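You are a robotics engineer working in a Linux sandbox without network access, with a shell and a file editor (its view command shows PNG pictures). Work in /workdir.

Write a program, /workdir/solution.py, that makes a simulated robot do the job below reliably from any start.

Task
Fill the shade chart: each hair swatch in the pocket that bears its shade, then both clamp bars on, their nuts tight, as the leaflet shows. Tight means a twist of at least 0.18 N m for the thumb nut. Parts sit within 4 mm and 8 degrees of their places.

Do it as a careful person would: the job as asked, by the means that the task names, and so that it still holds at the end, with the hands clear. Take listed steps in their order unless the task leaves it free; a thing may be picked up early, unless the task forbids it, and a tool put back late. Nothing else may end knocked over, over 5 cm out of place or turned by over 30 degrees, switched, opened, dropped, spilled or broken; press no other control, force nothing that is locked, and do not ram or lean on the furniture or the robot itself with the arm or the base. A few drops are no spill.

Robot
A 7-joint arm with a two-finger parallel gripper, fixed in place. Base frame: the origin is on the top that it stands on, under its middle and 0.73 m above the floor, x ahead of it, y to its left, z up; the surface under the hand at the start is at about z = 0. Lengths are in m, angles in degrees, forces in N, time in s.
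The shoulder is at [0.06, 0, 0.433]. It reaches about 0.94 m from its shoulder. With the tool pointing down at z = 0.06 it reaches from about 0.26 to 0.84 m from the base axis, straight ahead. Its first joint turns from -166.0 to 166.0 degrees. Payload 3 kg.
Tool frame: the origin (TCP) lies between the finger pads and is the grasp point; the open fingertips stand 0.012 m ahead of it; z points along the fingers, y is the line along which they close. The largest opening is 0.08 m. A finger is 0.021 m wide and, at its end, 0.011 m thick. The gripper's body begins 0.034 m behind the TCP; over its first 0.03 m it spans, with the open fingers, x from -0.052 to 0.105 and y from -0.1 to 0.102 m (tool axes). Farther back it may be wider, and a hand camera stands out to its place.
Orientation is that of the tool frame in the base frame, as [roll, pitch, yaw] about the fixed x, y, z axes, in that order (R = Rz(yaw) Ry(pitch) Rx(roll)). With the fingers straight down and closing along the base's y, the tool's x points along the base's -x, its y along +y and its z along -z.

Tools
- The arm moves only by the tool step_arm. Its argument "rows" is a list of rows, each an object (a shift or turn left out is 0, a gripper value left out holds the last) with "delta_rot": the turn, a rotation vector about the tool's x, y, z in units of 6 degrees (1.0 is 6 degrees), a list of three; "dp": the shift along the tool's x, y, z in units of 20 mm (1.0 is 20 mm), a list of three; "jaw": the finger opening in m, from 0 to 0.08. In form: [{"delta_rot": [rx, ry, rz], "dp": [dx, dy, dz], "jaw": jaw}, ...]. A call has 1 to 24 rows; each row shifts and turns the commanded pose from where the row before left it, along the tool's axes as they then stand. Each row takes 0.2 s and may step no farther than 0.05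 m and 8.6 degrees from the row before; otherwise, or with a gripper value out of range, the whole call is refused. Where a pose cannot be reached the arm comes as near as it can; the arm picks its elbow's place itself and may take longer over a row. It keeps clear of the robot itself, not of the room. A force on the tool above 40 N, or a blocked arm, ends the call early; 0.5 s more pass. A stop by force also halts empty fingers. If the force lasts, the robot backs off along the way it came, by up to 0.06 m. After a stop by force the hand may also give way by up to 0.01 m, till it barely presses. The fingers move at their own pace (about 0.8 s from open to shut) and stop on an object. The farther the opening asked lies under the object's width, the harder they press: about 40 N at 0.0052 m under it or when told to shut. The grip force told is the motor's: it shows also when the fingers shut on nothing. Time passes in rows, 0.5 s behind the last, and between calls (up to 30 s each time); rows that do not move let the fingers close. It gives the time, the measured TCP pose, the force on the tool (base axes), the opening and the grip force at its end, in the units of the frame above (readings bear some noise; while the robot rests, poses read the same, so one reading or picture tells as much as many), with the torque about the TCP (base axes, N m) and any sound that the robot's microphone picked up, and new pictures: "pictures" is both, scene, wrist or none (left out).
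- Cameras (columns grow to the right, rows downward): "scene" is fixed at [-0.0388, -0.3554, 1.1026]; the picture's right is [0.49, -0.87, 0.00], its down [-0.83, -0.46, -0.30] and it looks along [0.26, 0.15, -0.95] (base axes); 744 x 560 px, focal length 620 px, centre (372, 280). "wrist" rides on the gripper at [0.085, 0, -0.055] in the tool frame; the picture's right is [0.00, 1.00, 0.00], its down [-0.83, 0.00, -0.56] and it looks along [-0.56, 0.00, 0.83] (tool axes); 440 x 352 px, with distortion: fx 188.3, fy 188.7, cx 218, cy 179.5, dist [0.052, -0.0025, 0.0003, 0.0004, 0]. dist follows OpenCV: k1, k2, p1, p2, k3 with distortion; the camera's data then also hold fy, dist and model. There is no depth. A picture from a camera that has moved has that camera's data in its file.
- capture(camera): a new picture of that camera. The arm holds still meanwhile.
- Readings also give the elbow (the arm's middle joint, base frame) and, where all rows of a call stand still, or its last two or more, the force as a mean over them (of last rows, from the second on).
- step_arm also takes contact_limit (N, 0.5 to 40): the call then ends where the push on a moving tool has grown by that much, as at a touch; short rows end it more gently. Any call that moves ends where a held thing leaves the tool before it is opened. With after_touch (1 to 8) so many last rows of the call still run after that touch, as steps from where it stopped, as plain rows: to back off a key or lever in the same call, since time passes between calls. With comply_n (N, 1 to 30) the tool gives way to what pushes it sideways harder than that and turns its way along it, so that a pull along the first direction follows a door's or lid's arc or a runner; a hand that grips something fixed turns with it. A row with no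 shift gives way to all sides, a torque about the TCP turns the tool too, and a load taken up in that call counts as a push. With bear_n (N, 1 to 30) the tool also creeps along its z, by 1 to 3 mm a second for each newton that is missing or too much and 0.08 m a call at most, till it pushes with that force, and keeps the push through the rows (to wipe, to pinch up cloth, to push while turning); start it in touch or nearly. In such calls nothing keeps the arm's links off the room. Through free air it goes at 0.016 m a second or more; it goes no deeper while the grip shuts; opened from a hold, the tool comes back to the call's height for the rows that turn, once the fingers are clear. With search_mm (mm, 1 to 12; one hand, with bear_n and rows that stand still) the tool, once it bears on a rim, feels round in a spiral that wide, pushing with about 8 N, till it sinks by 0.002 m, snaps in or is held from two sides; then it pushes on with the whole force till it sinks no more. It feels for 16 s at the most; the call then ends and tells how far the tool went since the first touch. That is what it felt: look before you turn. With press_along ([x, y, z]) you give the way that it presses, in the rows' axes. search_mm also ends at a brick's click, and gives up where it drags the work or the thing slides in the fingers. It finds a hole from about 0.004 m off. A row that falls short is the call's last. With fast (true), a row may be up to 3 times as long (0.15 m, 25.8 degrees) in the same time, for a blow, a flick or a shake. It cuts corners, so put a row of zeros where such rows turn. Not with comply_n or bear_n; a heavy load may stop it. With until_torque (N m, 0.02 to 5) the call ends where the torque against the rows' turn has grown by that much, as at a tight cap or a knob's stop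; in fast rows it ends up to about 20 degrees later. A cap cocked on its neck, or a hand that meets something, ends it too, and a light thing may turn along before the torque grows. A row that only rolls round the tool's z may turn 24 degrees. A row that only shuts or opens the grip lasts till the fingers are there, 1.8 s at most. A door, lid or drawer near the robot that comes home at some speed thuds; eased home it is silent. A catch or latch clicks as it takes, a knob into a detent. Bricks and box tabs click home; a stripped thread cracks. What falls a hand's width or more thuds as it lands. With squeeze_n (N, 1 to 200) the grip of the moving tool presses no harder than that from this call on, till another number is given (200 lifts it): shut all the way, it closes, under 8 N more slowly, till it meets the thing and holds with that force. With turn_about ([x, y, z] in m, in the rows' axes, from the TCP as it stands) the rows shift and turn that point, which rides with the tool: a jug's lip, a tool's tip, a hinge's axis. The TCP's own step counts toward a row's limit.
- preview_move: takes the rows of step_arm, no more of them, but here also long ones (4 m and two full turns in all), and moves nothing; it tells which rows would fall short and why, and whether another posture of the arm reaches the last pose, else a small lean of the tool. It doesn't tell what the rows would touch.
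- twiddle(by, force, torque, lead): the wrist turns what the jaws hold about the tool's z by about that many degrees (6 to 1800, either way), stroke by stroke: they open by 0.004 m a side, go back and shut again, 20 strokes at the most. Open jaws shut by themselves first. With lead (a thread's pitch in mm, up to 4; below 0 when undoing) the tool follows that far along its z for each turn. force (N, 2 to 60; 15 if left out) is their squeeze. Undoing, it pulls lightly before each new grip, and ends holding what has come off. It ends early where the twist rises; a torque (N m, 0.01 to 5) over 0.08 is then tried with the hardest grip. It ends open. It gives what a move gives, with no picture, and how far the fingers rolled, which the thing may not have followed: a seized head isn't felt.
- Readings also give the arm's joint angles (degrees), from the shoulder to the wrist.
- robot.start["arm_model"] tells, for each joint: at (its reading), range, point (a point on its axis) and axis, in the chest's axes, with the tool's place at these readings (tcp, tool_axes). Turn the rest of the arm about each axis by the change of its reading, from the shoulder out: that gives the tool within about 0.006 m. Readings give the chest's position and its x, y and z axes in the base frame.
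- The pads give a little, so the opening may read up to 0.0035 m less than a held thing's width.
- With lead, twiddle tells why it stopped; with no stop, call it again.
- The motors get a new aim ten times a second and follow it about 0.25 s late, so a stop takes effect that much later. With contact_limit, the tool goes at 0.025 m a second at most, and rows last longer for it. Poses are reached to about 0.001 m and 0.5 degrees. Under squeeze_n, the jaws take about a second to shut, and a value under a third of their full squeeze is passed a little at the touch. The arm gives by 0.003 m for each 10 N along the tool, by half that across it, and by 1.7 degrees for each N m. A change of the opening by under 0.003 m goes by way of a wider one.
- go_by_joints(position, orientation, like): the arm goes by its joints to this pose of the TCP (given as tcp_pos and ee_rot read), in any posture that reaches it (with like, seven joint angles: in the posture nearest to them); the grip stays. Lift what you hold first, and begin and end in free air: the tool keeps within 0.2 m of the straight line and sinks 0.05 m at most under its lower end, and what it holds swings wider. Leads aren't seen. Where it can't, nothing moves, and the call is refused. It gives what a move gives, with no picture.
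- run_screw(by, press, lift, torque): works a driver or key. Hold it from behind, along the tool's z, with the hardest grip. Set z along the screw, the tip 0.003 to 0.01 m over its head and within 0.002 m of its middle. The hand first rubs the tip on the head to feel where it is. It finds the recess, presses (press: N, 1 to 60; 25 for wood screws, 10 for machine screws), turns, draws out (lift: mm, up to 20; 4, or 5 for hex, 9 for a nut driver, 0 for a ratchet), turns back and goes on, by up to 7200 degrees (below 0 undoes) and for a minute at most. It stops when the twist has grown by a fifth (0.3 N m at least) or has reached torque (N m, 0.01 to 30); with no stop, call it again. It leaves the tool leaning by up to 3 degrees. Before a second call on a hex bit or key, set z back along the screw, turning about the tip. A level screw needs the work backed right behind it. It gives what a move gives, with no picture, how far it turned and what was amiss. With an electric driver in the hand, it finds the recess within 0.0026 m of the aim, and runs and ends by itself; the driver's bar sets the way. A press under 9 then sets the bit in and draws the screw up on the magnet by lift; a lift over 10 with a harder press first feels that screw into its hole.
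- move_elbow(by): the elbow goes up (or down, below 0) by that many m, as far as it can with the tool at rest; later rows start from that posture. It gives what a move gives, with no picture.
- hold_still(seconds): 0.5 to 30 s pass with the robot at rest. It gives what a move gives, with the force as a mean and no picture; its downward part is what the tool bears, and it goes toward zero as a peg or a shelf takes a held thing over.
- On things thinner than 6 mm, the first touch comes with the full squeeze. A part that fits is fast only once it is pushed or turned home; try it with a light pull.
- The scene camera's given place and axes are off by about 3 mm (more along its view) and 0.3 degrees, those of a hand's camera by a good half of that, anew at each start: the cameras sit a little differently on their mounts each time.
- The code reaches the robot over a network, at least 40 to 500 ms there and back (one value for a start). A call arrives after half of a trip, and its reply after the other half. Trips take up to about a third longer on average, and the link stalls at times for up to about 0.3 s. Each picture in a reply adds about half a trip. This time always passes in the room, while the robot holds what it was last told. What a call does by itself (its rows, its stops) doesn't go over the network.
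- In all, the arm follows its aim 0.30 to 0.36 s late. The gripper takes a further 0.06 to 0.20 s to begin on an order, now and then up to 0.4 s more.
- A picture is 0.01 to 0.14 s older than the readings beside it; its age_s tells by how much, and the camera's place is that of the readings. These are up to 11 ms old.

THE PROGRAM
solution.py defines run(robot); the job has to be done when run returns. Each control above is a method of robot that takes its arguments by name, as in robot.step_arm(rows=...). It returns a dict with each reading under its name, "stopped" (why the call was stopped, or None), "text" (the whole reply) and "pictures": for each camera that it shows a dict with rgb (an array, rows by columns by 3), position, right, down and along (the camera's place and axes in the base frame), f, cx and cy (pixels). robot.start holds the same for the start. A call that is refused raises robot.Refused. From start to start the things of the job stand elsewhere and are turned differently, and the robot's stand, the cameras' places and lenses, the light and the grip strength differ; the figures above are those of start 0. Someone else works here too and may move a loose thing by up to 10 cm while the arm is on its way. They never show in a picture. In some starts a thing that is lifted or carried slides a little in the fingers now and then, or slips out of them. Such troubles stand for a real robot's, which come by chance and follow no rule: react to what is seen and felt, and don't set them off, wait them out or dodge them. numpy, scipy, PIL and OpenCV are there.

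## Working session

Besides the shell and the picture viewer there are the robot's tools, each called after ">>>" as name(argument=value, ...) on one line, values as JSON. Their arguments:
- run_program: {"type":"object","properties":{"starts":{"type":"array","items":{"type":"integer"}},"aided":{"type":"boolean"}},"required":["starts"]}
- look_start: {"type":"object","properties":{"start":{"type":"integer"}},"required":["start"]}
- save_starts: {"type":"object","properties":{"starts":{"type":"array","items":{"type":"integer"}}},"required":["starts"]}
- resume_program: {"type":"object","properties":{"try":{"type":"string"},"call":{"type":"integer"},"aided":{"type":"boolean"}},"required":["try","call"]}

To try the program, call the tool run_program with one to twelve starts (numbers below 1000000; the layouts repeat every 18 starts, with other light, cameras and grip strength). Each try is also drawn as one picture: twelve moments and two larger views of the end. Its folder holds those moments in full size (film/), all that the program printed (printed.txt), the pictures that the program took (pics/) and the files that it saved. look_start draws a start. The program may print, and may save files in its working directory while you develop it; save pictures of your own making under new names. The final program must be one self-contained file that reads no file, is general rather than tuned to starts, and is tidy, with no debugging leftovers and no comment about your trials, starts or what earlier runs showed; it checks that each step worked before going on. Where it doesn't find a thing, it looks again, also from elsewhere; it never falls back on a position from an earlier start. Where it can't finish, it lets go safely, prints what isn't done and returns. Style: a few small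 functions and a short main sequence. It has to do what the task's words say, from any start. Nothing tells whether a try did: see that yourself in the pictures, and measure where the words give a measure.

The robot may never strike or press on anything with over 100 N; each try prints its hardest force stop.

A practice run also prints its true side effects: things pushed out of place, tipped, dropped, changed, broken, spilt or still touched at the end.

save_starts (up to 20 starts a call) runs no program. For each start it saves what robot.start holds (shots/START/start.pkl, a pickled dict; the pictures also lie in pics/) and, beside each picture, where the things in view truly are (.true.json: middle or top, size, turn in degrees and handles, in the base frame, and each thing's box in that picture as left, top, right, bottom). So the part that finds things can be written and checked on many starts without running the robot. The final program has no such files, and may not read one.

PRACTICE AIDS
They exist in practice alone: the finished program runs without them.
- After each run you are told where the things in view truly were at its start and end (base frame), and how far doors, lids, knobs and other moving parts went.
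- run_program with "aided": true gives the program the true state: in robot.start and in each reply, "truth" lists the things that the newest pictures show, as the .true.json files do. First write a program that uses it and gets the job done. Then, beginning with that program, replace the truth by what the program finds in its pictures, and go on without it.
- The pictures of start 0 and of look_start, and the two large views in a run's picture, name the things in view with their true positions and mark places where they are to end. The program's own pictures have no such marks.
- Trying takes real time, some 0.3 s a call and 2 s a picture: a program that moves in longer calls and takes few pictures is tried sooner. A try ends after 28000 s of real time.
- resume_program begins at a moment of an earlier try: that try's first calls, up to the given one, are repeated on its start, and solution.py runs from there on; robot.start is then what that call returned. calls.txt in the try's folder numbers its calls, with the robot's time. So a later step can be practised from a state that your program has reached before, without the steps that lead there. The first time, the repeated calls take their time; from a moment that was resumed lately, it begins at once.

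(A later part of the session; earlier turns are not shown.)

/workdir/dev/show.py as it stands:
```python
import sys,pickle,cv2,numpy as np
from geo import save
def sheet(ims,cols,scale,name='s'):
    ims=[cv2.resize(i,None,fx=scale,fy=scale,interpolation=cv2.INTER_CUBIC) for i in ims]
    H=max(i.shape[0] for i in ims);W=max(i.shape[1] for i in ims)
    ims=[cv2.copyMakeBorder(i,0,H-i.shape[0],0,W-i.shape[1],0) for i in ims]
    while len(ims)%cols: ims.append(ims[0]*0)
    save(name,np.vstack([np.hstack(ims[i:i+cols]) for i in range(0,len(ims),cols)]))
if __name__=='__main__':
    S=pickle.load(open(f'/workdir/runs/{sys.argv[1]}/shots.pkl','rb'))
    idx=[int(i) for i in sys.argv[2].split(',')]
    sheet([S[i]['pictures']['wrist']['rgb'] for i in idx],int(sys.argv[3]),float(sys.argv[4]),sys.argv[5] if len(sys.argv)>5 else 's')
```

```bash
cd /workdir; cat dev/src/b_vision.py
```

```text
# ---------------------------------------------------------------- pictures

WHITE, PINK = np.float32([-0.15, -0.08]), np.float32([-0.8, -0.43])


def tool_pose(reply):
    pose = level(*reply['tcp_pos'])
    pose[:3, :3] = Rotation.from_euler('xyz', reply['ee_rot'], degrees=True).as_matrix()
    return pose


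def camera_mount(reply):
    """The hand camera's stated pose in the tool frame."""
    lens = reply['pictures']['wrist']
    pose = level(*lens['position'])
    pose[:3, :3] = Rotation.from_matrix(np.column_stack([lens['right'], lens['down'], lens['along']])).as_matrix()
    return between(tool_pose(reply), pose)


def ramp(values, low, high):
    return np.clip((values - low) / (high - low), 0, 1)


class View:
    """A picture of the hand camera. Colours are (log brightness, log green/red, log green/blue)."""

    def __init__(self, reply, mount):
        self.lens = lens = reply['pictures']['wrist']
        self.tool, self.mount = tool_pose(reply), mount
        self.eye = (self.tool @ mount)[:3, 3]
        self.rgb = lens['rgb'].astype(np.float32)
        log = np.log(cv2.GaussianBlur(self.rgb, (0, 0), 0.6) + 4)
        self.colour = np.dstack([log.mean(2), log[..., 1] - log[..., 0], log[..., 1] - log[..., 2]])
        self.free = 1 - self.cover(self.tool @ fingers(reply['finger_gap']), 3)
        self.free[-20:] = 0

    def pixels(self, points):
        """Columns and rows of points of the room; those behind the camera land far outside."""
        x, y, z = np.moveaxis(placed(np.linalg.inv(self.tool @ self.mount), points), -1, 0)
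        z = np.maximum(z, 0.4 * np.hypot(x, y) + 1e-6)
        x, y = x / z, y / z
        k1, k2, p1, p2, k3 = self.lens['dist']
        r = x * x + y * y
        radial = 1 + r * (k1 + r * (k2 + r * k3))
        x, y = (x * radial + 2 * p1 * x * y + p2 * (r + 2 * x * x),
                y * radial + 2 * p2 * x * y + p1 * (r + 2 * y * y))
        return np.stack([self.lens['cx'] + self.lens['f'] * x, self.lens['cy'] + self.lens['fy'] * y], -1)

    def sample(self, image, points):
        """The image's values at a table (rows, columns, 3) of points; 0 outside the picture."""
        return cv2.remap(image, self.pixels(points).astype(np.float32), None, cv2.INTER_LINEAR)

    def cover(self, solids, margin=0):
        """The mask of the pixels that these boxes cover, grown by a margin in pixels."""
        mask = np.zeros(self.rgb.shape[:2], np.uint8)
        steps = np.linspace(-1, 1, 9) / MM
        for box in solids:
            hull = cv2.convexHull(self.pixels(placed(box, lattice(steps, steps, steps))).round().astype(np.int32))
            cv2.fillConvexPoly(mask, hull, 1)
        return cv2.dilate(mask, np.ones((2 * margin + 1,) * 2, np.uint8)).astype(np.float32)

    def against(self, tint):
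        """The colours relative to those of the surface of this tint around each pixel."""
        tinted = self.colour - np.float32([0, *tint])
        tinted[(self.rgb.max(2) > 245) & (self.rgb.min(2) > 150), 1:] = WHITE
        weight = (np.linalg.norm(tinted[..., 1:], axis=2) < 0.05) * self.free

        def spread(image):
            return cv2.GaussianBlur(image, (0, 0), 9) + 0.02 * cv2.blur(image, (121, 121)) + 1e-4 * image.mean()
        tinted[..., 0] -= spread(weight * tinted[..., 0]) / (spread(weight) + 1e-12)
        return tinted


def ground(frame, xs, ys, z):
    """A table of points on a level plane; xs and ys are in m."""
    return placed(frame, np.dstack([*np.meshgrid(xs, ys, indexing='ij'), np.full((len(xs), len(ys)), z)]))


def mosaic(views, images, points):
    """The images laid onto the points, each trusted most right below its camera, and where any shows."""
    total, weights = 0, 1e-12
    for view, image in zip(views, images):
        ray = points - view.eye
        weight = (view.sample(view.free, points) > 0.99) * (ray[..., 2] ** 2 / (ray ** 2).sum(2)) ** 4
        total, weights = total + weight * view.sample(image, points), weights + weight
    return (total / weights).astype(np.float32), weights > 1e-4


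def table_tint(views):
    """The commonest tint around the robot."""
    points = ground(level(), np.arange(0, 0.6, 0.005), np.arange(-0.5, 0.5, 0.005), 0)
    maps = [mosaic(views, [view.colour[..., k].copy() for view in views], points) for k in (1, 2)]
    tints = np.column_stack([image[seen] for image, seen in maps])
    tint = np.median(tints, 0)
    for width in (0.1, 0.05, 0.03):
        tint = np.median(tints[np.linalg.norm(tints - tint, axis=1) < width], 0)
    return tint


def tint_gap(colour, tint):
    return np.linalg.norm(colour[..., 1:] - np.float32(tint), axis=-1)


def off_table(colour):
    return ramp(tint_gap(colour, 0), 0.05, 0.13)


def whiteness(colour):
    return ramp(colour[..., 0], 0.05, 0.35) * ramp(tint_gap(colour, WHITE), 0.2, 0.1) * off_table(colour)


def pinkness(colour):
    return ramp(tint_gap(colour, PINK), 0.6, 0.25)


def darkness(colour):
    return ramp(colour[..., 0], -0.3, -0.65) * ramp(tint_gap(colour, WHITE), 0.35, 0.2) * ramp(tint_gap(colour, 0), 0.03, 0.09)


def match_level(views, images, template, size, z, headings, centre, reach, cell):
    """Yields (score, pose) of the best place for each heading of a template(x, y) on a plane."""
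    xs, ys = (np.arange(-s, s + cell / 2, cell) for s in size)
    pattern = template(*np.meshgrid(xs / MM, ys / MM, indexing='ij')).astype(np.float32)
    span = np.arange(-reach - max(size), reach + max(size), cell)
    image, _ = mosaic(views, images, ground(level(*centre), span, span, z))
    for heading in headings:
        turn = cv2.getRotationMatrix2D((-span[0] / cell,) * 2, -heading, 1)
        scores = cv2.matchTemplate(cv2.warpAffine(image, turn, image.shape), pattern, cv2.TM_CCORR)
        i, j = np.unravel_index(scores.argmax(), scores.shape)
        yield scores[i, j] / pattern[pattern > 0].sum(), level(*centre, 0, heading) @ level(span[i] + size[0], span[j] + size[1])


# ---------------------------------------------------------------- fitting models to edges

def find_edges(view, image, points, tangents, brighter, span, least):
    """Looks across each model edge for the steepest rise of the image toward its brighter side.

    Gives the points whose edge was found, the pixels found and the edges' normals in the picture.
    """
    pixel = view.pixels(points)
    along, across = (view.pixels(points + 1e-4 * way) - pixel for way in (tangents, brighter))
    normal = along[:, ::-1] * (1, -1) / (np.linalg.norm(along, axis=1, keepdims=True) + 1e-12)
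    scale = (normal * across).sum(1, keepdims=True) / 1e-4
    normal *= np.sign(scale)
    steps = np.arange(-16, 16.1, 0.25)
    line = pixel[:, None] + steps[:, None] * normal[:, None]
    where = [line[..., 1], line[..., 0]]
    rise = gaussian_filter1d(map_coordinates(image, where, order=1, mode='nearest'), 2.5, order=1) * 4
    rise[(np.abs(steps) > np.maximum(1.5, span * np.abs(scale))) | (map_coordinates(view.free, where, order=1) < 0.99)] = 0
    best = rise.argmax(1).clip(1, len(steps) - 2)
    left, peak, right = (rise[np.arange(len(best)), best + k] for k in (-1, 0, 1))
    found = (peak > least) & (left > 0) & (right > 0)
    offset = steps[best] + 0.125 * (left - right) / np.minimum(left - 2 * peak + right, -1e-9)
    return found, (pixel + offset[:, None] * normal)[found], normal[found]


def chart_edges():
    """Points on the outlines of the board and of its colour patches, with the way to the white side."""
    x0, x1, y0, y1, _, z = BOARD
    edges = [(lattice([x0], np.linspace(y0 + 4, y1 - 4, 20), [z]), (1, 0, 0)),
             (lattice([x1], np.linspace(y0 + 4, y1 - 4, 20), [z]), (-1, 0, 0))]
    edges += [(lattice([-110, -100, -90, -80, 15, 25, 75, 85, 95, 105], [y], [z]), (0, -np.sign(y), 0)) for y in (y0, y1)]
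    for x, y in POCKETS:
        edges.append((lattice([x + 24], y + np.linspace(-11, 11, 5), [z]), (1, 0, 0)))
        edges += [(lattice([x + 18, x + 21], [y + 15 * side], [z]), (0, side, 0)) for side in (-1, 1)]
    return (np.concatenate([points for points, _ in edges]),
            np.concatenate([np.tile(way, (len(points), 1)) for points, way in edges]))


def fit_chart(views, chart, spans, stiffness):
    """Refines the chart's pose and the camera's seat on its mount; gives both and the share of edges that fit."""
    points, white = chart_edges()
    mount = views[0].mount

    def poses(x):
        return chart @ level(x[0] * MM, x[1] * MM, 0, x[2]), mount @ twist(x[3:6] * MM, x[6:])

    def misfit(x):
        pose, seat = poses(x)
        errors = []
        for view, (found, pixel, normal) in zip(views, seen):
            view.mount = seat
            errors.append(((view.pixels(placed(pose, points[found])) - pixel) * normal).sum(1))
        return np.concatenate(errors + [stiffness * x[3:6] / 2, stiffness * x[6:] / 0.2])

    x = np.zeros(9)
    for span in spans:
        pose = poses(x)[0]
        way = white @ pose[:3, :3].T
        seen = [find_edges(view, view.rgb.min(2), placed(pose, points), np.cross(way, (0, 0, 1)), way, span, 6)
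                for view in views]
        x = least_squares(misfit, x, loss='cauchy', f_scale=0.3).x
    errors = np.abs(misfit(x)[:-6])
    return *poses(x), (errors < 0.5).sum() / max(len(errors), 100)


def find_chart(views, tint):
    """The rough pose of the white board with its two dark rows, and how well it matches."""
    def template(x, y):
        board = (x > BOARD[0]) & (x < BOARD[1]) & (y > BOARD[2]) & (y < BOARD[3])
        dark = np.any([(np.abs(x - px - 8) < 16) & (np.abs(y - py) < 15) for px, py in POCKETS], axis=0)
        return np.where(board, np.where(dark, -1., 1.), -2.)
    images = [whiteness(view.against(tint)) for view in views]
    return max(match_level(views, images, template, (0.148, 0.184), 0.01, range(-90, 91, 2), (0.3, 0), 0.3, 0.004),
               key=lambda match: match[0])


def pocket_shades(views, chart, tint):
    """The colour of the patch at each pocket, relative to the white board beside it."""
    shades = []
    for x, y in POCKETS:
        patch = placed(chart, lattice([x + 19, x + 20.5], np.linspace(y - 9, y + 9, 5), [10]))[None]
        board = placed(chart, lattice([x + 42, x - 25], np.linspace(y - 9, y + 9, 5), [10]))[None]
        readings = [np.median(view.sample(view.colour, patch)[0], 0) - np.median(view.sample(view.colour, board)[0], 0)
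                    for view in views if min(view.sample(view.free, p).min() for p in (patch, board)) > 0.99]
        shades.append(np.median(readings, 0))
    return np.array(shades)


def find_leaflet(views, tint, chart):
    """The pose of the leaflet, from the line on which its front stands behind the chart."""
    def template(x, y):
        return np.where((x > 0) & (np.abs(y) < 210), 1., -1.)
    images = [off_table(view.against(tint)) for view in views]
    headings = heading_of(chart) + np.arange(-30, 31, 2)
    _, foot = max(match_level(views, images, template, (0.016, 0.232), 0, headings, (chart @ level(0.2))[:2, 3], 0.1, 0.004),
                  key=lambda match: match[0])
    return foot @ level(0.097)


# ---------------------------------------------------------------- finding the loose parts

def mirrored(half, z):
    return np.array([(x, side * y, z) for x, y in half for side in (-1, 1)]) * MM


def ring(radius, z, count=12):
    angles = np.arange(count) * 2 * np.pi / count
    return np.column_stack([radius * np.cos(angles), radius * np.sin(angles), np.full(count, z)]) * MM


LOOP = mirrored([(-20, 4), (-26, 5.5), (-32, 7), (-38, 8.3), (-44, 9), (-50, 8.3), (-55, 6), (-58, 2)], 9)
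BY_LOOP = mirrored([(-17, 11), (-25, 14), (-33, 16.5), (-42, 18), (-51, 17.5), (-59, 14.5), (-65, 9), (-68, 3), (-44, 0)], 8)
TAG = lattice([-5.5, 0, 5.5], [-7.5, -4, 0, 4, 7.5], [18])
BY_TAG = np.concatenate([lattice([9], [-7, 0, 7], [18]), lattice([-4, 4], [-12, 12], [17])])


def spread_out(places, points):
    """The points of a model at each of several places (x, y, heading)."""
    cos, sin = np.cos(np.radians(places[:, 2:])), np.sin(np.radians(places[:, 2:]))
    return np.dstack([places[:, :1] + cos * points[:, 0] - sin * points[:, 1],
                      places[:, 1:2] + sin * points[:, 0] + cos * points[:, 1], 0 * cos + points[:, 2]])


def climb(score, place, steps):
    """Moves a place (x, y, heading) uphill on a score, in ever finer steps."""
    moves = np.array(list(itertools.product((0, -1, 1, -2, 2), repeat=3))) * steps
    for scale in (1, 1, 0.5, 0.25, 0.1):
        scores = score(place + scale * moves)
        place = place + scale * moves[scores.argmax()]
    return scores.max(), place


def spots(view, image, z, size):
    """The places on a level plane where the image has a bright spot of about this size."""
    span = np.arange(-1.5, 1.5, 0.006) * view.eye[2]
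    points = ground(level(*view.eye[:2]), span, span, z)
    plan, blur = view.sample(image, points), size / 3 / (span[1] - span[0])
    plan = cv2.GaussianBlur(plan, (0, 0), blur) - cv2.GaussianBlur(plan, (0, 0), 3 * blur)
    return points[(plan == maximum_filter(plan, 9)) & (plan > 0.26)][:, :2]


def steepness(view, pose):
    """1 for a thing right below the camera, less for one that is seen at a slant."""
    ray = view.eye - pose[:3, 3]
    return ray[2] / np.linalg.norm(ray)


def find_swatches(view, colour, hair, white):
    """Swatches: a loop where the hair image is high, at a tag where the white image is."""
    def score(places):
        loop, by_loop, tag, by_tag = (view.sample(image, spread_out(places, points)).mean(1) for image, points in
                                      ((hair, LOOP), (hair, BY_LOOP), (white, TAG), (white, BY_TAG)))
        return np.maximum(loop - 0.7 * by_loop, 0) * np.sqrt(np.maximum(tag - 0.4 * by_tag, 0))

    found, headings = [], np.arange(0, 360, 6)
    for image, z, size, lever in ((white, 0.016, 0.016, 0), (hair, 0.009, 0.03, 0.042)):
        for x, y in spots(view, image, z, size):
            places = np.column_stack([x + lever * np.cos(np.radians(headings)), y + lever * np.sin(np.radians(headings)), headings])
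            scores = score(places)
            if scores.max() > 0.15:
                best, (x, y, heading) = climb(score, places[scores.argmax()], (0.0015, 0.0015, 2.5))
                pose = level(x, y, 0, heading)
                if best > 0.45 and view.sample(view.free, placed(pose, [*BY_TAG, *BY_LOOP])[None]).mean() > 0.85:
                    shade = np.median(view.sample(colour, placed(pose, LOOP)[None])[0], 0)
                    found.append(Part('swatch', pose, best * steepness(view, pose), shade))
    return found


def find_nuts(view, dark):
    inside = np.concatenate([ring(5, 18), ring(10, 18), ring(10, 9)])

    def score(places):
        return (view.sample(dark, spread_out(places, inside)).mean(1)
                - view.sample(dark, spread_out(places, around)).mean(1))

    found = []
    for x, y in spots(view, dark, 0.012, 0.024):
        toward = view.eye[:2] - (x, y)
        around = ring(17, 0, 24)
        around[:, 2] = np.where(around[:, :2] @ toward > 0, 0, 0.018)
        best, (x, y, _) = climb(score, np.array([x, y, 0]), (0.0015, 0.0015, 0))
        pose = level(x, y)
        if best > 0.65 and view.sample(view.free, placed(pose, around)[None]).min() > 0.99:
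            found.append(Part('nut', pose, best * steepness(view, pose)))
    return found


def find_bars(views, images, centre, reach):
    """The long pink strips within reach of a centre, the best first."""
    def template(x, y):
        return np.where((np.abs(x) < 153) & (np.abs(y) < 8), 1., np.where(np.abs(x) < 153, -0.3, -2.))
    matches = match_level(views, images, template, (0.162, 0.018), 0.01, np.arange(-90, 90, 1.5), centre, reach, 0.003)
    score, pose = max(matches, key=lambda match: match[0])
    if score < 0.5:
        return []
    bar = Part('bar', pose, score)
    return [bar] + find_bars(views, [image * (1 - view.cover(bar.boxes(), 3)) for view, image in zip(views, images)], centre, reach)


def distinct(parts):
    """The first of each group of sightings that lie on one another."""
    kept = []
    for part in parts:
        if all(clearance(part.boxes(), other.boxes()) > -0.007 for other in kept):
            kept.append(part)
    return kept


def slide(view, colour, kind, pose, reach):
    """How far along its x a part lies from the pose, by the tag's or nut's far edge or the bar's hole; else None."""
    if kind == 'swatch':
        image, inside, outside = -colour[..., 1], *(lattice([x], np.linspace(-6, 6, 25), [18]) for x in (6.5, 8.1))
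    elif kind == 'nut':
        image, inside, outside = -colour[..., 0], *(np.roll(ring(radius, 18, 72), 6, 0)[:13] for radius in (12.3, 13.7))
    else:
        image, inside, outside = -colour[..., 0], *(ring(radius, 12, 24) for radius in (2.4, 4.3))
    shifts = np.arange(-reach, reach, 0.0001)
    places = np.column_stack([pose[:2, 3] + shifts[:, None] * pose[:2, 0], np.full(len(shifts), heading_of(pose))])
    inside, outside = (spread_out(places, points + (0, 0, pose[2, 3])) for points in (inside, outside))
    step = gaussian_filter1d((view.sample(image, inside) - view.sample(image, outside)).mean(1), 3)
    step *= view.sample(view.free, outside).mean(1) > 0.5
    note('step', kind, step.max())  #DBG
    return shifts[step.argmax()] if step.max() > 0.04 and 0 < step.argmax() < len(shifts) - 1 else None


def refit_bar(view, tint, bar):
    """The bar as a close view shows it, by its sides and its middle hole; None if these don't show."""
    colour, along = view.against(tint), np.linspace(-80, 80, 21)
    pink = pinkness(colour) * view.free

    def sides(places):
        return (view.sample(pink, spread_out(places, lattice(along, [-6.5, 6.5], [12]))).mean(1)
                - view.sample(pink, spread_out(places, lattice(along, [-10, 10], [11]))).mean(1))
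    score, (x, y, heading) = climb(sides, np.array([*bar.pose[:2, 3], heading_of(bar.pose)]), (0.002, 0.002, 1))
    shift = slide(view, view.colour, 'bar', level(x, y, 0, heading), 0.025) if score > 0.35 else None
    return None if shift is None else Part('bar', level(x, y, 0, heading) @ level(shift), score)



def face_of(view, kind, pose, margin=0):
    """The picture of a part's top, in steps of 0.25 mm, with a margin in mm."""
    x, y, z = {'swatch': (5.5, 7.5, 18), 'bar': (7, 6, 12), 'nut': (9, 9, 18)}[kind]
    xs, ys = (np.arange(-half - margin, half + margin + 0.1, 0.25) * MM for half in (x, y))
    return view.sample(view.colour[..., 0].copy(), ground(pose, xs, ys, z * MM))


def likeness(view, part, pose, play):
    """How well the part's top shows within this many mm of the pose, from -1 to 1."""
    return cv2.matchTemplate(face_of(view, part.kind, pose, play), part.face, cv2.TM_CCOEFF_NORMED).max()
```

```bash
cd /workdir; cat dev/src/c_motion.py dev/src/d_bench.py
```

```text
# ---------------------------------------------------------------- moving

PLENTY = 0.006
TRAVEL = np.array([0.006, 1, 1, 0.004, 0.004])


class Setback(Exception):
    """A step did not come off; the text says what was seen or felt."""


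def polar(pose):
    """A hand pose as a station round the shoulder: (azimuth, radius, height, roll, lean)."""
    x, y = pose[:2, 3] - SHOULDER[:2]
    azimuth, heading = np.degrees(np.arctan2(y, x)), heading_of(pose)
    forward, _, up = level(heading=-heading)[:3, :3] @ pose[:3, 2]
    return np.array([azimuth, np.hypot(x, y), pose[2, 3], MID_ROLL + wrapped(heading - azimuth - MID_ROLL),
                     np.degrees(np.arctan2(-forward, -up))])


def from_polar(azimuth, radius, z, roll, lean):
    x, y = SHOULDER[:2] + radius * np.array([np.cos(np.radians(azimuth)), np.sin(np.radians(azimuth))])
    return hand_pose(x, y, z, azimuth + roll, lean)


def travel(start, goal):
    """About how far the hand's outer parts move between two stations."""
    return np.linalg.norm((goal - start) * TRAVEL)


def sweep(start, goal):
    """The poses of a move between two stations, easing in and out."""
    azimuth, radius, z, roll, lean = goal - start
    rows = max(np.linalg.norm([np.radians(azimuth) * max(start[1], goal[1]), radius, z]) / 0.04,
               np.hypot(azimuth + roll, lean) / 8)
    pace = np.r_[0.5, np.ones(max(0, int(np.ceil(rows - 1.1)))), 0.5, 0.1]
    return [from_polar(*start + share * (goal - start)) for share in np.cumsum(pace) / pace.sum()]


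def line(start, goal, stride):
    """The poses of a straight move."""
    step = between(start, goal)
    count = int(max(np.linalg.norm(step[:3, 3]) / stride, np.linalg.norm(turn_of(step)) / 8) + 0.999)
    return [start @ twist(step[:3, 3] * k / count, turn_of(step) * k / count) for k in range(1, count + 1)]


def advance(start, goal, free):
    """The last free station on the direct way from one station to another."""
    for station in np.linspace(start, goal, int(travel(start, goal) / 0.012) + 2)[1:]:
        if not free(station):
            return start
        start = station
    return goal


def straightened(way, free):
    """The way without the corners that it can do without."""
    if len(way) < 3:
        return way
    last = next(k for k in range(len(way) - 1, 0, -1) if k == 1 or advance(way[0], way[k], free) is way[k])
    return [way[0], *straightened(way[last:], free)]


def plain_ways(start, goal, free):
    """Yields the direct way between two stations and those by one corner near the robot, as far as they are free."""
    middle = (start + goal) / 2
    for corner in ([], *([np.r_[middle[0], 0.32, z, middle[3:]]] for z in (middle[2], 0.16, 0.24))):
        way = [start, *corner, goal]
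        if all(advance(first, second, free) is second for first, second in zip(way, way[1:])):
            yield way


def detours(start, goal, free):
    """Yields free ways between two stations: two trees grow from the ends toward random stations until they meet."""
    chance, trees = np.random.default_rng(0), ([[start]], [[goal]])
    low = np.min([start, goal, (180, 0.25, 0.06, 180, 0)], axis=0) - (20, 0, 0, 40, 0)
    high = np.max([start, goal, (-180, 0.45, 0.25, -180, 35)], axis=0) + (20, 0, 0, 40, 0)
    for turn in range(600):
        target = start + chance.random() * (goal - start) + chance.normal(size=5) * min(0.04 + 0.004 * turn, 0.15) / TRAVEL
        target = target.clip(low, high)
        for tree in trees[::(-1) ** turn]:
            way = min(tree, key=lambda way: travel(way[-1], target))
            end = advance(way[-1], target, free)
            tree.append([*way, end])
            met, target = end is target, end
        if met:
            way, trees = straightened(trees[0][-1] + trees[1][-1][-2::-1], free), ([[start]], [[goal]])
            yield way


def roomiest(options, slack):
    """The first option with plenty of slack, else the one with the most; None if there is no room at all."""
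    best, most = None, 0
    for option in options:
        found = slack(option)
        if found > most:
            best, most = option, found
        if most >= PLENTY:
            break
    return best


class Arm:
    """Keeps track of the commanded pose, so that moves can be given as poses in the base frame."""

    def __init__(self, robot):
        self.robot = robot
        self.take(robot.start)

    def take(self, reply, aim=None):
        self.reply, self.pose, self.gap = reply, tool_pose(reply), reply['finger_gap']
        self.aim = self.pose if aim is None else aim

    def rows(self, poses):
        """The rows through the poses, in steps that the robot takes without rounding, and where they end."""
        aim, rows = self.aim, []
        for pose in poses:
            step = between(aim, pose)
            shift, turn = step[:3, 3].round(4), turn_of(step).round(2)
            aim = aim @ twist(shift, turn)
            rows.append({'dp': (shift / 0.02).tolist(), 'delta_rot': (turn / 6).tolist()})
        return rows, aim

    def follow(self, poses, jaw=None, picture=False, **options):
        """Runs through the poses; tells whether the hand got to the last one."""
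        for first in range(0, len(poses), 24):
            rows, aim = self.rows(poses[first:first + 24])
            if jaw is not None and first == 0:
                rows[0]['jaw'] = float(jaw)
            if picture and first + 24 >= len(poses):
                options['pictures'] = 'wrist'
            reply = self.robot.step_arm(rows=rows, **options)
            error = between(aim, tool_pose(reply))
            arrived = not (reply['stopped'] or any('out of reach' in key for key in reply)
                           or np.linalg.norm(error[:3, 3]) > 0.012 or np.linalg.norm(turn_of(error)) > 4)
            self.take(reply, aim if arrived else None)
            if not arrived:
                return False
        return True

    def reaches(self, poses):
        """Whether the arm could run through the poses."""
        rows, _ = self.rows(poses[::-(len(poses) // 23 + 1)][::-1])
        return 'every row is in reach' in self.robot.preview_move(rows=rows)['text']

    def grip(self, opening, picture=False, **options):
        self.follow([self.aim] * 2, opening, picture, **options)

    def trim(self, goal):
        """Shifts the hand till it reads the goal's place; the small error of its turn stays."""
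        for gain in (1, 0.5):
            error = goal[:3, 3] - self.pose[:3, 3]
            if np.linalg.norm(error) < 0.0004:
                break
            self.follow([level(*gain * error) @ self.aim] * 2)
        self.aim = level(*goal[:3, 3] - self.aim[:3, 3]) @ self.aim

    def lower(self, z, force, stride=0.003):
        """Goes straight down to a height, or till it meets this force."""
        self.follow(line(self.aim, raised(self.aim, z - self.aim[2, 3]), stride), contact_limit=force)

    def feel_in(self, width, force):
        """Feels round on a rim, in a spiral this wide in mm, till the held part sinks in."""
        self.take(self.robot.step_arm(rows=[{}] * 4, bear_n=force, search_mm=width, press_along=(-self.aim[2, :3]).tolist()))


# ---------------------------------------------------------------- the bench

OPEN_AIR = 0.07
LOOP_TO_PATCH = np.array([0.3, -0.12, -0.07])
OVER_CHART = ((0.06, 0, 0.17, 0, 20), (0, 0.08, 0.1, 90, 15), (0.05, 0.07, 0.085, 0, 15),
              (-0.02, 0, 0.09, 0, 15), (0.05, -0.07, 0.085, 0, 15), (0, -0.08, 0.1, -90, 15))


def shade_gap(colour, shade):
    return np.linalg.norm((colour - shade - LOOP_TO_PATCH) * (0.4, 1, 1))


class Bench:
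    """The arm, and what is known of the things around it."""

    def __init__(self, robot):
        self.arm = Arm(robot)
        self.mount = camera_mount(robot.start)
        self.tint = self.table = self.chart = self.held = None
        self.board = self.leaflet = NOTHING
        self.loose, self.empty, self.filled = [], [], []

    def low_things(self, but=None):
        return np.concatenate([self.board, solids(part for part in self.loose + self.filled if part is not but)])

    def load(self):
        return NOTHING if self.held is None else self.held.boxes()

    def slack(self, pose, opening, load=NOTHING, passing=False):
        """The room to spare at a hand pose; below 0 the hand cannot be there.

        Only in passing must the fingers and their load keep off the low things too.
        """
        x, y, z = placed(np.linalg.inv(pose), SHOULDER)
        wrist = np.hypot(np.hypot(x, y) - 0.088, z + 0.207) - 0.216
        whole = pose @ np.concatenate([HAND, fingers(opening), load])
        low = np.concatenate([self.low_things(), CLUTTER if passing else TABLE])
        return min(PLENTY, wrist, (ROLL_RANGE - abs(polar(pose)[3] - MID_ROLL)) * MM,
                   clearance(whole, STAND) - 0.009, clearance(whole, self.leaflet) - 0.015,
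                   clearance(whole if passing else pose @ HAND, low) - 0.002)

    def way_up(self, pose, opening, load=NOTHING):
        """The best pose straight above a low one for moving off, at most in the open air, and its slack."""
        lowest = min(corners(box)[:, 2].min() for box in pose @ np.concatenate([fingers(opening), load]))
        least = min(self.slack(pose, opening, load), 0) - 0.001
        tops = itertools.takewhile(lambda top: self.slack(top, opening, load) > least,
                                   (raised(pose, rise) for rise in np.arange(0, max(OPEN_AIR - lowest, 0) + 0.004, 0.005)))
        return max(((top, self.slack(top, opening, load, True)) for top in tops), key=lambda found: (found[1], found[0][2, 3]))

    def access(self, pose, opening, load=NOTHING):
        """The slack for coming to a low pose and leaving it."""
        here = self.slack(pose, opening, load)
        return here if here < 0 else min(here, self.way_up(pose, opening, load)[1])

    def plan(self, goal, opening):
        """The poses up from where the hand is, and those from there across and down to the goal."""
        arm, load = self.arm, self.load()
        tops = self.way_up(arm.aim, arm.gap, load), self.way_up(goal, opening, load)
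        ends = [polar(top) for top, _ in tops]

        def free(station):
            need = min(PLENTY, *(slack + 0.1 * travel(end, station) for end, (_, slack) in zip(ends, tops)))
            return self.slack(from_polar(*station), opening, load, True) > need - 0.001
        up, down = line(arm.aim, tops[0][0], 0.02), [*line(tops[1][0], goal, 0.02), goal]
        ways = itertools.chain(plain_ways(*ends, free), detours(*ends, free)) if tops[1][1] > -0.002 else []
        for way in itertools.islice(ways, 8):
            across = [pose for leg in zip(way, way[1:]) for pose in sweep(*leg)]
            if arm.reaches(up + across + down):
                note('go', len(up), len(across), len(way), polar(goal).round(3))  #DBG
                return up, across + down
        raise Setback('there is no room to get there')

    def go(self, goal, opening=None, picture=False):
        """Takes the hand up, across and down to the goal; it opens on the way across."""
        arm = self.arm
        up, on = self.plan(goal, arm.gap if opening is None else opening)
        arrived = arm.follow(up + on, None, picture) if opening is None else arm.follow(up) and arm.follow(on, opening, picture)
        if not arrived:
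            raise Setback(f'the arm did not get there: {arm.reply["stopped"]}')

    def view(self):
        return View(self.arm.reply, self.mount)

    def look(self, pose):
        self.go(pose, picture=True)
        return self.view()

    def look_around(self, radius=0.42, spread=80):
        """Pictures of the whole table, from an arc above everything on it."""
        azimuths = np.linspace(-spread, spread, 6) * (1 if polar(self.arm.aim)[0] < 0 else -1)
        return [self.look(from_polar(azimuth, radius, 0.31, 0, 25)) for azimuth in azimuths]

    def look_over_chart(self):
        poses = [self.chart @ hand_pose(*where) for where in OVER_CHART]
        return [self.look(pose) for pose in poses if self.slack(pose, self.arm.gap, passing=True) > 0]

    def sightings(self, views, bars=None):
        """The loose parts in the views; the bars are searched for unless they are given."""
        fixed = np.concatenate([self.board, self.leaflet, STAND, solids(self.filled)])
        colours = [view.against(self.tint) for view in views]
        masks = [view.free * (1 - view.cover(fixed, 1)) for view in views]
        if bars is None:
            bars = find_bars(views, [pinkness(colour) * mask for colour, mask in zip(colours, masks)], (0.3, 0), 0.4)
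        swatches, nuts = [], []
        for view, colour, mask in zip(views, colours, masks):
            mask, white = mask * (1 - view.cover(solids(bars))), whiteness(colour)
            swatches += find_swatches(view, colour, off_table(colour) * (1 - white) * mask, white * mask)
            nuts += find_nuts(view, darkness(colour) * mask)
        return bars + distinct([part for parts in (swatches, nuts) for part in sorted(parts, key=lambda part: -part.score)
                                if part.score > 0.42])

    def study(self):
        """Finds the chart, its shades, the leaflet and the loose parts, and calibrates the camera on the chart."""
        self.arm.follow([self.arm.aim, *line(self.arm.aim, raised(self.arm.aim, max(0.31 - self.arm.aim[2, 3], 0)), 0.03)], 0)
        views = self.look_around()
        self.tint = table_tint(views)
        score, chart = find_chart(views, self.tint)
        if score < 0.3:
            raise Setback('the chart is not to be seen')
        self.chart, self.mount, _ = fit_chart(views, chart, (0.006, 0.004, 0.002), 1)
        self.board, self.leaflet = self.chart @ CHART, find_leaflet(views, self.tint, self.chart) @ LEAFLET
        close = self.look_over_chart()
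        chart, self.mount, share = fit_chart(views + close, self.chart, (0.004, 0.003, 0.002, 0.0015), 0.3)
        note('chart', chart[:2, 3] * 1e3, heading_of(chart), share, len(close))  #DBG
        if share < 0.6:
            raise Setback('the outline of the chart does not fit the pictures')
        self.chart, self.board = chart, chart @ CHART
        self.loose = self.sightings(views)
        self.table = Delaunay([chart[:2, 3], *(placed(part.pose, lattice([-30, 30], [-30, 30], [0]))[k, :2]
                                              for part in self.loose for k in range(4))])
        self.empty = [Part('swatch', chart @ level(x * MM, y * MM, 0.01), colour=shade, name=f'swatch {k + 1}')
                      for k, ((x, y), shade) in enumerate(zip(POCKETS, pocket_shades(views + close, chart, self.tint)))]
        self.empty += [Part(kind, chart @ level(x * MM, 0, z, 90), name=f'{row} {kind}')
                       for kind, z in (('bar', 0.029), ('nut', 0.041)) for x, row in zip(ROWS, ('far', 'near'))]

    def part_for(self, seat):
        """The loose part that belongs in a seat, or None."""
        parts = [part for part in self.loose if part.kind == seat.kind]
        if seat.kind != 'swatch' or not parts:
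            return min(parts, key=lambda part: apart(part.pose, seat.pose), default=None)
        seats = [other for other in self.empty if other.kind == 'swatch']
        gaps = np.array([[shade_gap(part.colour, other.colour) for other in seats] for part in parts])
        for i, j in zip(*linear_sum_assignment(np.minimum(gaps, 0.6) ** 2)):
            if seats[j] is seat and gaps[i, j] < 0.5:
                return parts[i]
        return None
```

```bash
cd /workdir; cat dev/src/e_job.py; cat dev/x7.py; cat dev/lg.py
```

```text
# ---------------------------------------------------------------- picking up and setting down

@dataclass(eq=False)
class Grip:
    """A hand pose in a part's frame, the opening to come with and the part's width between the fingers."""
    pose: np.ndarray
    opening: float
    width: float


def tips(x, height, heading, lean):
    """The hand pose whose lowest fingertip corner stands at this height; lengths in mm."""
    angle = np.radians(lean)
    return hand_pose(x * MM, 0, (height + 12 * np.cos(angle) + 10.5 * abs(np.sin(angle))) * MM, heading, lean)


LEANS = (0, 15, 30, -15, -30)
FITTING = {'swatch': [Grip(tips(x, height, 0, lean), opening, 0.018) for opening in (0.03, 0.024)
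                      for lean, x, height in ((20, 13, 5.2), (25, 12.3, 5.5), (30, 11.7, 6), (10, 14, 5.8), (38, 10.3, 7.5))],
           'bar': [Grip(tips(x, 2, 0, lean), 0.028, 0.016) for x in (0, 30, 60, 90) for lean in (10, 20, 30, 40)],
           'nut': [Grip(tips(0, 3.5, 0, lean), opening, 0.026) for opening in (0.04, 0.033) for lean in (20, 30, 10, 40)]}
MOVING = {'swatch': [Grip(tips(x, height, heading, lean), opening, width) for x, height, headings, opening, width in (
              (0, 6, (0, 180), 0.027, 0.018), (-28, 3, (90, -90), 0.08, 0.07),
              (0, 13.5, (0, 180), 0.025, 0.018), (-44, 3, (0, 180), 0.036, 0.027)) for lean in LEANS for heading in headings],
          'bar': [Grip(tips(x, 2, 0, lean), 0.028, 0.016) for x in (0, 30, -30, 60, -60, 90, -90) for lean in (0, 20, 40)],
          'nut': [Grip(tips(0, height, 0, lean), 0.035, 0.026) for height in (4, 13) for lean in LEANS]}
ROLLING = {'swatch': [Grip(tips(-28, 3, heading, -25), 0.08, 0.07) for heading in (90, -90)],
           'nut': [Grip(tips(0, 4, 0, -25), 0.042, 0.026)]}
TURNS = {'swatch': [0], 'bar': [0, 180], 'nut': range(0, 360, 15)}


def turned(part, grip):
    """The poses in which a part looks the same, those with the least roll of the hand first."""
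    return sorted((part.pose @ level(heading=turn) for turn in TURNS[part.kind]), key=lambda pose: abs(polar(pose @ grip.pose)[3]))


def grip_slack(bench, pose, grip, others):
    """The room for gripping a part at this pose, between the other things."""
    room = 3 * clearance(pose @ grip.pose @ fingers(grip.opening), others) - 0.002
    return room if room < 0 else min(room, bench.access(pose @ grip.pose, grip.opening))


def choose_grip(bench, part, grips):
    """The grip with the most room and the part's pose for it, or None; grips come with the room they have elsewhere."""
    others = bench.low_things(but=part)
    options = ((grip, pose, room) for grip, room in grips if room > 0 for pose in turned(part, grip))
    best = roomiest(options, lambda option: min(option[2], grip_slack(bench, option[1], option[0], others)))
    return best and best[:2]


def pick(bench, part, grip, pose):
    """Grips a part that lies at the pose."""
    arm, goal = bench.arm, pose @ grip.pose
    bench.go(raised(goal, 0.018), grip.opening)
    arm.trim(raised(goal, 0.018))
    arm.lower(goal[2, 3], 5, 0.005)
    if arm.pose[2, 3] > goal[2, 3] + 0.0025:
        raise Setback('the fingers met something on the way down')
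    arm.grip(0, picture=True, squeeze_n=200)
    width = arm.gap
    note('gripped', width)  #DBG
    if abs(width - grip.width + 0.001) > 0.003:
        arm.grip(grip.opening)
        raise Setback(f'the fingers closed to {width / MM:.0f} mm')
    lying = level(*arm.pose[:2, 3], pose[2, 3], heading_of(arm.pose) - heading_of(grip.pose)) @ level(-grip.pose[0, 3])
    bench.loose.remove(part)
    bench.held = Part(part.kind, between(arm.pose, lying), colour=part.colour)


def measure_hold(bench):
    """Finds where between the fingers the part has been gripped, and keeps the picture of its top."""
    held, view = bench.held, bench.view()
    shift = slide(view, view.colour, held.kind, view.tool @ held.pose, 0.004)
    note('slide', None if shift is None else shift * 1e3, truth_gap(Part(held.kind, view.tool @ held.pose @ level(shift or 0))))  #DBG
    if shift is None:
        raise Setback('its edge does not show between the fingers')
    held.pose = held.pose @ level(shift)
    held.face = face_of(view, held.kind, view.tool @ held.pose)


def release(bench):
    """Opens just enough to let go, and gives the part that was held."""
    part, bench.held = bench.held, None
    bench.arm.grip(min(bench.arm.gap + 0.0045, 0.08))
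    return part


def free_spots(bench):
    """Places on the table with their headings, those near the hand and pointing away from the robot first."""
    spots = [(from_polar(azimuth, radius, 0, 0, 0)[:2, 3], azimuth, turn) for azimuth in range(-120, 121, 3)
             for radius in np.arange(0.3, 0.55, 0.025) for turn in range(-90, 91, 30)]
    spots.sort(key=lambda spot: np.linalg.norm(spot[0] - bench.arm.pose[:2, 3]) + 0.001 * abs(spot[2]))
    return (level(*place, 0, azimuth + turn) for place, azimuth, turn in spots if bench.table.find_simplex(place) >= 0)


def park(bench, next_grip=None, roll=0):
    """Sets the held part down where the next grip has room, rolled by an angle about the line between the fingers."""
    arm, held, low = bench.arm, bench.held, bench.low_things()
    axis = level(z=0.009, heading=heading_of(np.linalg.inv(held.pose)))
    hold = Grip(axis @ twist(turn=(0, roll, 0)) @ np.linalg.inv(held.pose @ axis), min(arm.gap + 0.005, 0.08), arm.gap)

    def slack(spot):
        room = clearance(spot @ SHAPES[held.kind], low) - 0.01
        for grip in (next_grip or FITTING[held.kind][0], hold):
            room = room if room < 0 else min(room, grip_slack(bench, spot, grip, low) - 0.0)
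        return room if room < 0 else min(room, bench.access(spot @ hold.pose, hold.opening, bench.load()))
    spot = roomiest(free_spots(bench), slack)
    if spot is None:
        raise Setback('there is no room to set it down')
    bench.go(raised(spot @ hold.pose, 0.025))
    arm.lower(arm.aim[2, 3] - 0.03, 3)
    part = release(bench)
    part.pose = spot
    bench.loose.append(part)
    return part


def anywhere(grips):
    return [(grip, PLENTY) for grip in grips]


def make_room(bench, part):
    """Moves a part that is hard to get at to a free spot, or else the neighbour that is in the way."""
    for other in sorted(bench.loose, key=lambda other: (other is not part, clearance(other.boxes(), part.boxes())))[:3]:
        found = choose_grip(bench, other, anywhere(MOVING[other.kind]))
        if found:
            note('move', other.kind, MOVING[other.kind].index(found[0]), other is part)  #DBG
            pick(bench, other, *found)
            return park(bench)
    raise Setback('there is no room for the fingers')


def set_upright(bench, part):
    """Rolls a part that lies on its side or its top, a quarter turn at a time."""
    found = choose_grip(bench, part, anywhere(ROLLING[part.kind]))
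    if not found:
        return make_room(bench, part)
    grip, pose = found
    for _ in range(part.quarters):
        pick(bench, part, grip, pose)
        part = park(bench, grip, 80)
        pose = part.pose


# ---------------------------------------------------------------- fitting

HOVER = {'swatch': 0.024, 'bar': 0.032, 'nut': 0.022}
DEPTH = {'swatch': 0.0012, 'bar': 0.0015, 'nut': 0.008}


def look_at(bench, part):
    """Looks at a part from close by, and gives it as it lies now."""
    azimuth, radius = polar(part.pose @ hand_pose(0, 0, 0, 0))[:2]
    heading = heading_of(turned(part, FITTING[part.kind][0])[0])
    spot = part.pose[:2, 3]
    viewpoints = [level(*spot, 0, heading) @ hand_pose(0.04, 0, 0.1, 0, 15),
                  from_polar(azimuth, max(radius + 0.06, 0.34), 0.1, 0, 30),
                  *(level(*spot, 0, azimuth + roll) @ hand_pose(0.02, 0, z, 0, 0) for z in (0.12, 0.2) for roll in (0, 90, -90, 180))]
    for pose in itertools.islice((pose for pose in viewpoints if bench.slack(pose, 0.04, passing=True) >= PLENTY), 2):
        view = bench.look(pose)
        bars = [refit_bar(view, bench.tint, other) or other for other in bench.loose if other.kind == 'bar']
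        seen = [other for other in bench.sightings([view], bars) if other not in bench.loose
                and (other.kind == 'bar' or apart(other.pose, part.pose) < 0.09)]
        bench.loose = distinct(seen + bench.loose)
        for other in seen:
            if other.kind == part.kind and apart(other.pose, part.pose) < 0.02:
                note('seen', other.kind, other.pose[:2, 3] * 1e3, heading_of(other.pose), other.score, truth_gap(other))  #DBG
                return other
    raise Setback('it does not lie where it was seen')


def seat_for(bench, seat, grip, pose):
    """The hand pose that puts a part, held at this pose in the hand, in its seat, and the room there."""
    load = pose @ SHAPES[seat.kind]

    def slack(goal):
        room = bench.slack(goal, grip.width + 0.005, load)
        return room if room < 0 else min(room, bench.access(raised(goal, HOVER[seat.kind]), grip.width, load))
    goal = roomiest((place @ np.linalg.inv(pose) for place in turned(seat, grip)[:5]), slack)
    return goal, -1 if goal is None else slack(goal)


def insert(bench, seat, grip):
    """Carries the held part to its seat and puts it in."""
    arm, held = bench.arm, bench.held
    goal, _ = seat_for(bench, seat, grip, held.pose)
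    if goal is None:
        raise Setback('there is no room at its place')
    above = raised(goal, HOVER[seat.kind])
    view = bench.look(above)
    note('carried', arm.gap, likeness(view, held, view.tool @ held.pose, 0.5), likeness(view, held, view.tool @ held.pose, 6))  #DBG
    if seat.kind != 'nut' and likeness(view, held, view.tool @ held.pose, 0.5) < 0.5:
        raise Setback('it has shifted between the fingers')
    arm.trim(above)
    arm.lower(goal[2, 3] - 0.002, 10)
    note('lowered', (arm.pose[:3, 3] - goal[:3, 3]) @ bench.chart[:3, :3] * 1e3, arm.reply['wrist_force'])  #DBG
    if arm.pose[2, 3] > goal[2, 3] + DEPTH[seat.kind]:
        arm.feel_in(4, 10)
        note('felt', (arm.pose[:3, 3] - goal[:3, 3]) @ bench.chart[:3, :3] * 1e3, arm.reply['stopped'][:60])  #DBG
    if arm.pose[2, 3] > goal[2, 3] + DEPTH[seat.kind] + 0.001:
        raise Setback('it did not go in')


def stroke_range(bench, seat, lean):
    """The hand's headings between which it can swing round a nut at this lean."""
    azimuth = polar(seat.pose @ hand_pose(0, 0, 0, 0))[0]

    def fits(heading):
        return bench.slack(on_nut(seat, heading, lean), 0.036) > 0.002
    return [azimuth + way * max(itertools.takewhile(lambda angle: fits(azimuth + way * angle), range(0, 91, 5)), default=0)
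            for way in (1, -1)]


def on_nut(seat, heading, lean):
    return level(*seat.pose[:3, 3], heading) @ tips(0, 4.5, 0, lean)


def swing(seat, first, last, lean, step):
    return [on_nut(seat, heading, lean) for heading in np.linspace(first, last, int(abs(last - first) / step) + 2)[1:]]


def tighten(bench, seat):
    """Screws a nut that stands on its stud down, by strokes about the stud's axis."""
    arm = bench.arm
    lean, first, last = max(((lean, *stroke_range(bench, seat, lean)) for lean in (0, 10, 20, 30, 40)),
                            key=lambda stroke: stroke[1] - stroke[2] - 2 * stroke[0])
    note('range', lean, first, last)  #DBG

    def state(what):  #DBG
        r = arm.reply  #DBG
        note(what, round(heading_of(arm.pose), 1), (arm.pose[:3, 3] - on_nut(seat, heading_of(arm.pose), lean)[:3, 3]) * 1e3, r['wrist_force'], r['ft_torque'], arm.gap, r['gripper_force'], (r['stopped'] or '')[:40])  #DBG
    middle = (first + last) / 2
    arm.follow([arm.aim, *line(arm.aim, on_nut(seat, middle, lean), 0.003)], 0.036)
    arm.trim(on_nut(seat, middle, lean))
    arm.follow(swing(seat, middle, first, lean, 8))
    for stroke in range(int(3600 / (first - last))):
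        if not arm.follow([arm.aim, *swing(seat, first, last, lean, 8)], 0, squeeze_n=12, until_torque=0.13):
            break
        state('turned')  #DBG
        arm.follow([arm.aim, *swing(seat, last, first, lean, 20)], 0.035, fast=True)
    state('stopped')  #DBG
    for goal in (0.2, 0.3, 0.4):
        arm.follow([arm.aim, *swing(seat, middle + wrapped(heading_of(arm.aim) - middle), first, lean, 8)], 0.035)
        arm.grip(0, squeeze_n=200)
        state('shut')  #DBG
        arm.follow(swing(seat, first, first - 46, lean, 2), until_torque=goal)
        state('tight')  #DBG
    arm.follow([arm.aim, *swing(seat, middle + wrapped(heading_of(arm.aim) - middle), middle, lean, 8)], 0.035)


def attempt(bench, seat):
    """One go at a seat; tells whether it is filled now, or whether its part was only made ready."""
    if bench.part_for(seat) is None:
        raise Setback('it is not to be seen')
    part = look_at(bench, bench.part_for(seat))
    if seat.kind == 'swatch' and part is not bench.part_for(seat):
        return False
    if part.quarters:
        set_upright(bench, part)
        return False
    found = choose_grip(bench, part, ((grip, seat_for(bench, seat, grip, np.linalg.inv(grip.pose))[1]) for grip in FITTING[part.kind]))
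    if not found:
        make_room(bench, part)
        return False
    note('grip', FITTING[part.kind].index(found[0]), polar(found[0].pose)[4], found[0].pose[0, 3], found[0].opening)  #DBG
    pick(bench, part, *found)
    measure_hold(bench)
    insert(bench, seat, found[0])
    seat.face = release(bench).face
    if seat.kind == 'nut':
        tighten(bench, seat)
    view = bench.look(bench.way_up(bench.arm.aim, bench.arm.gap)[0])
    note('sits', likeness(view, seat, seat.pose, 1.25), likeness(view, seat, seat.pose, 6))  #DBG
    return True


def fill(bench, seat):
    """Brings the right part to a seat, trying again after each setback."""
    for _ in range(10):
        try:
            if bench.held is not None:
                park(bench)
            if attempt(bench, seat):
                bench.empty.remove(seat)
                bench.filled.append(seat)
                return
        except Setback as setback:
            print(f'{seat.name}: {setback}')
            note('SETBACK', seat.name, setback)  #DBG
            if bench.held is None or bench.arm.gap < 0.004:
                bench.held = None
                bench.loose = bench.sightings(bench.look_around())
    raise Setback(f'{seat.name} could not be fitted')


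def run(robot):
    bench = Bench(robot)
    bench.study()
    for seat in list(bench.empty):
        note('=====', seat.name)  #DBG
        fill(bench, seat)
def run(robot):
    bench = Bench(robot)
    bench.study()
    for seat in list(bench.empty)[12:]:
        note('=====', seat.name)
        fill(bench, seat)
    bench.look_over_chart()
import pickle,glob,cv2,numpy as np,sys
from show import sheet
class Run:
    def __init__(s,name):
        s.dir=glob.glob(f'/workdir/runs/{name}*')[0] if not name.startswith('/') else name
        d=pickle.load(open(s.dir+'/log.pkl','rb'));s.log=d['log'];s.bench=d['bench']
        files=sorted(glob.glob(s.dir+'/pics/*_wrist.png'),key=lambda f:int(f.split('/')[-1].split('_')[0]))
        P=[e for e in s.log if e[3].get('pictures') and 'wrist' in e[3]['pictures']]
        files=files[len(files)-len(P):]
        s.files={e[0]:f for e,f in zip(P,files)};s.by={e[0]:e for e in s.log}
    def reply(s,n):
        r=s.by[n][3]
        if n in s.files: r['pictures']['wrist']['rgb']=cv2.imread(s.files[n])[:,:,::-1].copy()
        return r
    def rgb(s,n): return s.reply(n)['pictures']['wrist']['rgb']
    def calls(s,a,b):
        for n,name,k,r in s.log:
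            if a<=n<=b and name!='preview_move':
                print(n,r['clock'],name,len(k.get('rows',[])),{x:y for x,y in k.items() if x not in('rows','press_along')},r['tcp_pos'],r['ee_rot'],r['wrist_force'],r['ft_torque'],r['finger_gap'],r['gripper_force'],(r['stopped'] or '')[:60],[l for l in r['text'].split('\n') if not l.startswith(('clock','tcp','ee_','wrist','ft_','finger','gripper','joint','elbow','chest','stopped','picture','truth'))])
if __name__=='__main__':
    R=Run(sys.argv[1])
    if sys.argv[2]=='calls': R.calls(int(sys.argv[3]),int(sys.argv[4]))
    elif sys.argv[2]=='list': print(list(R.files))
    else:
        ims=[R.rgb(int(n)).copy() for n in sys.argv[2].split(',')]
        if len(sys.argv)>5:
            x0,y0,x1,y1=map(int,sys.argv[5].split(','));ims=[i[y0:y1,x0:x1].copy() for i in ims]
        sheet(ims,int(sys.argv[3]),float(sys.argv[4]),'s1')
```

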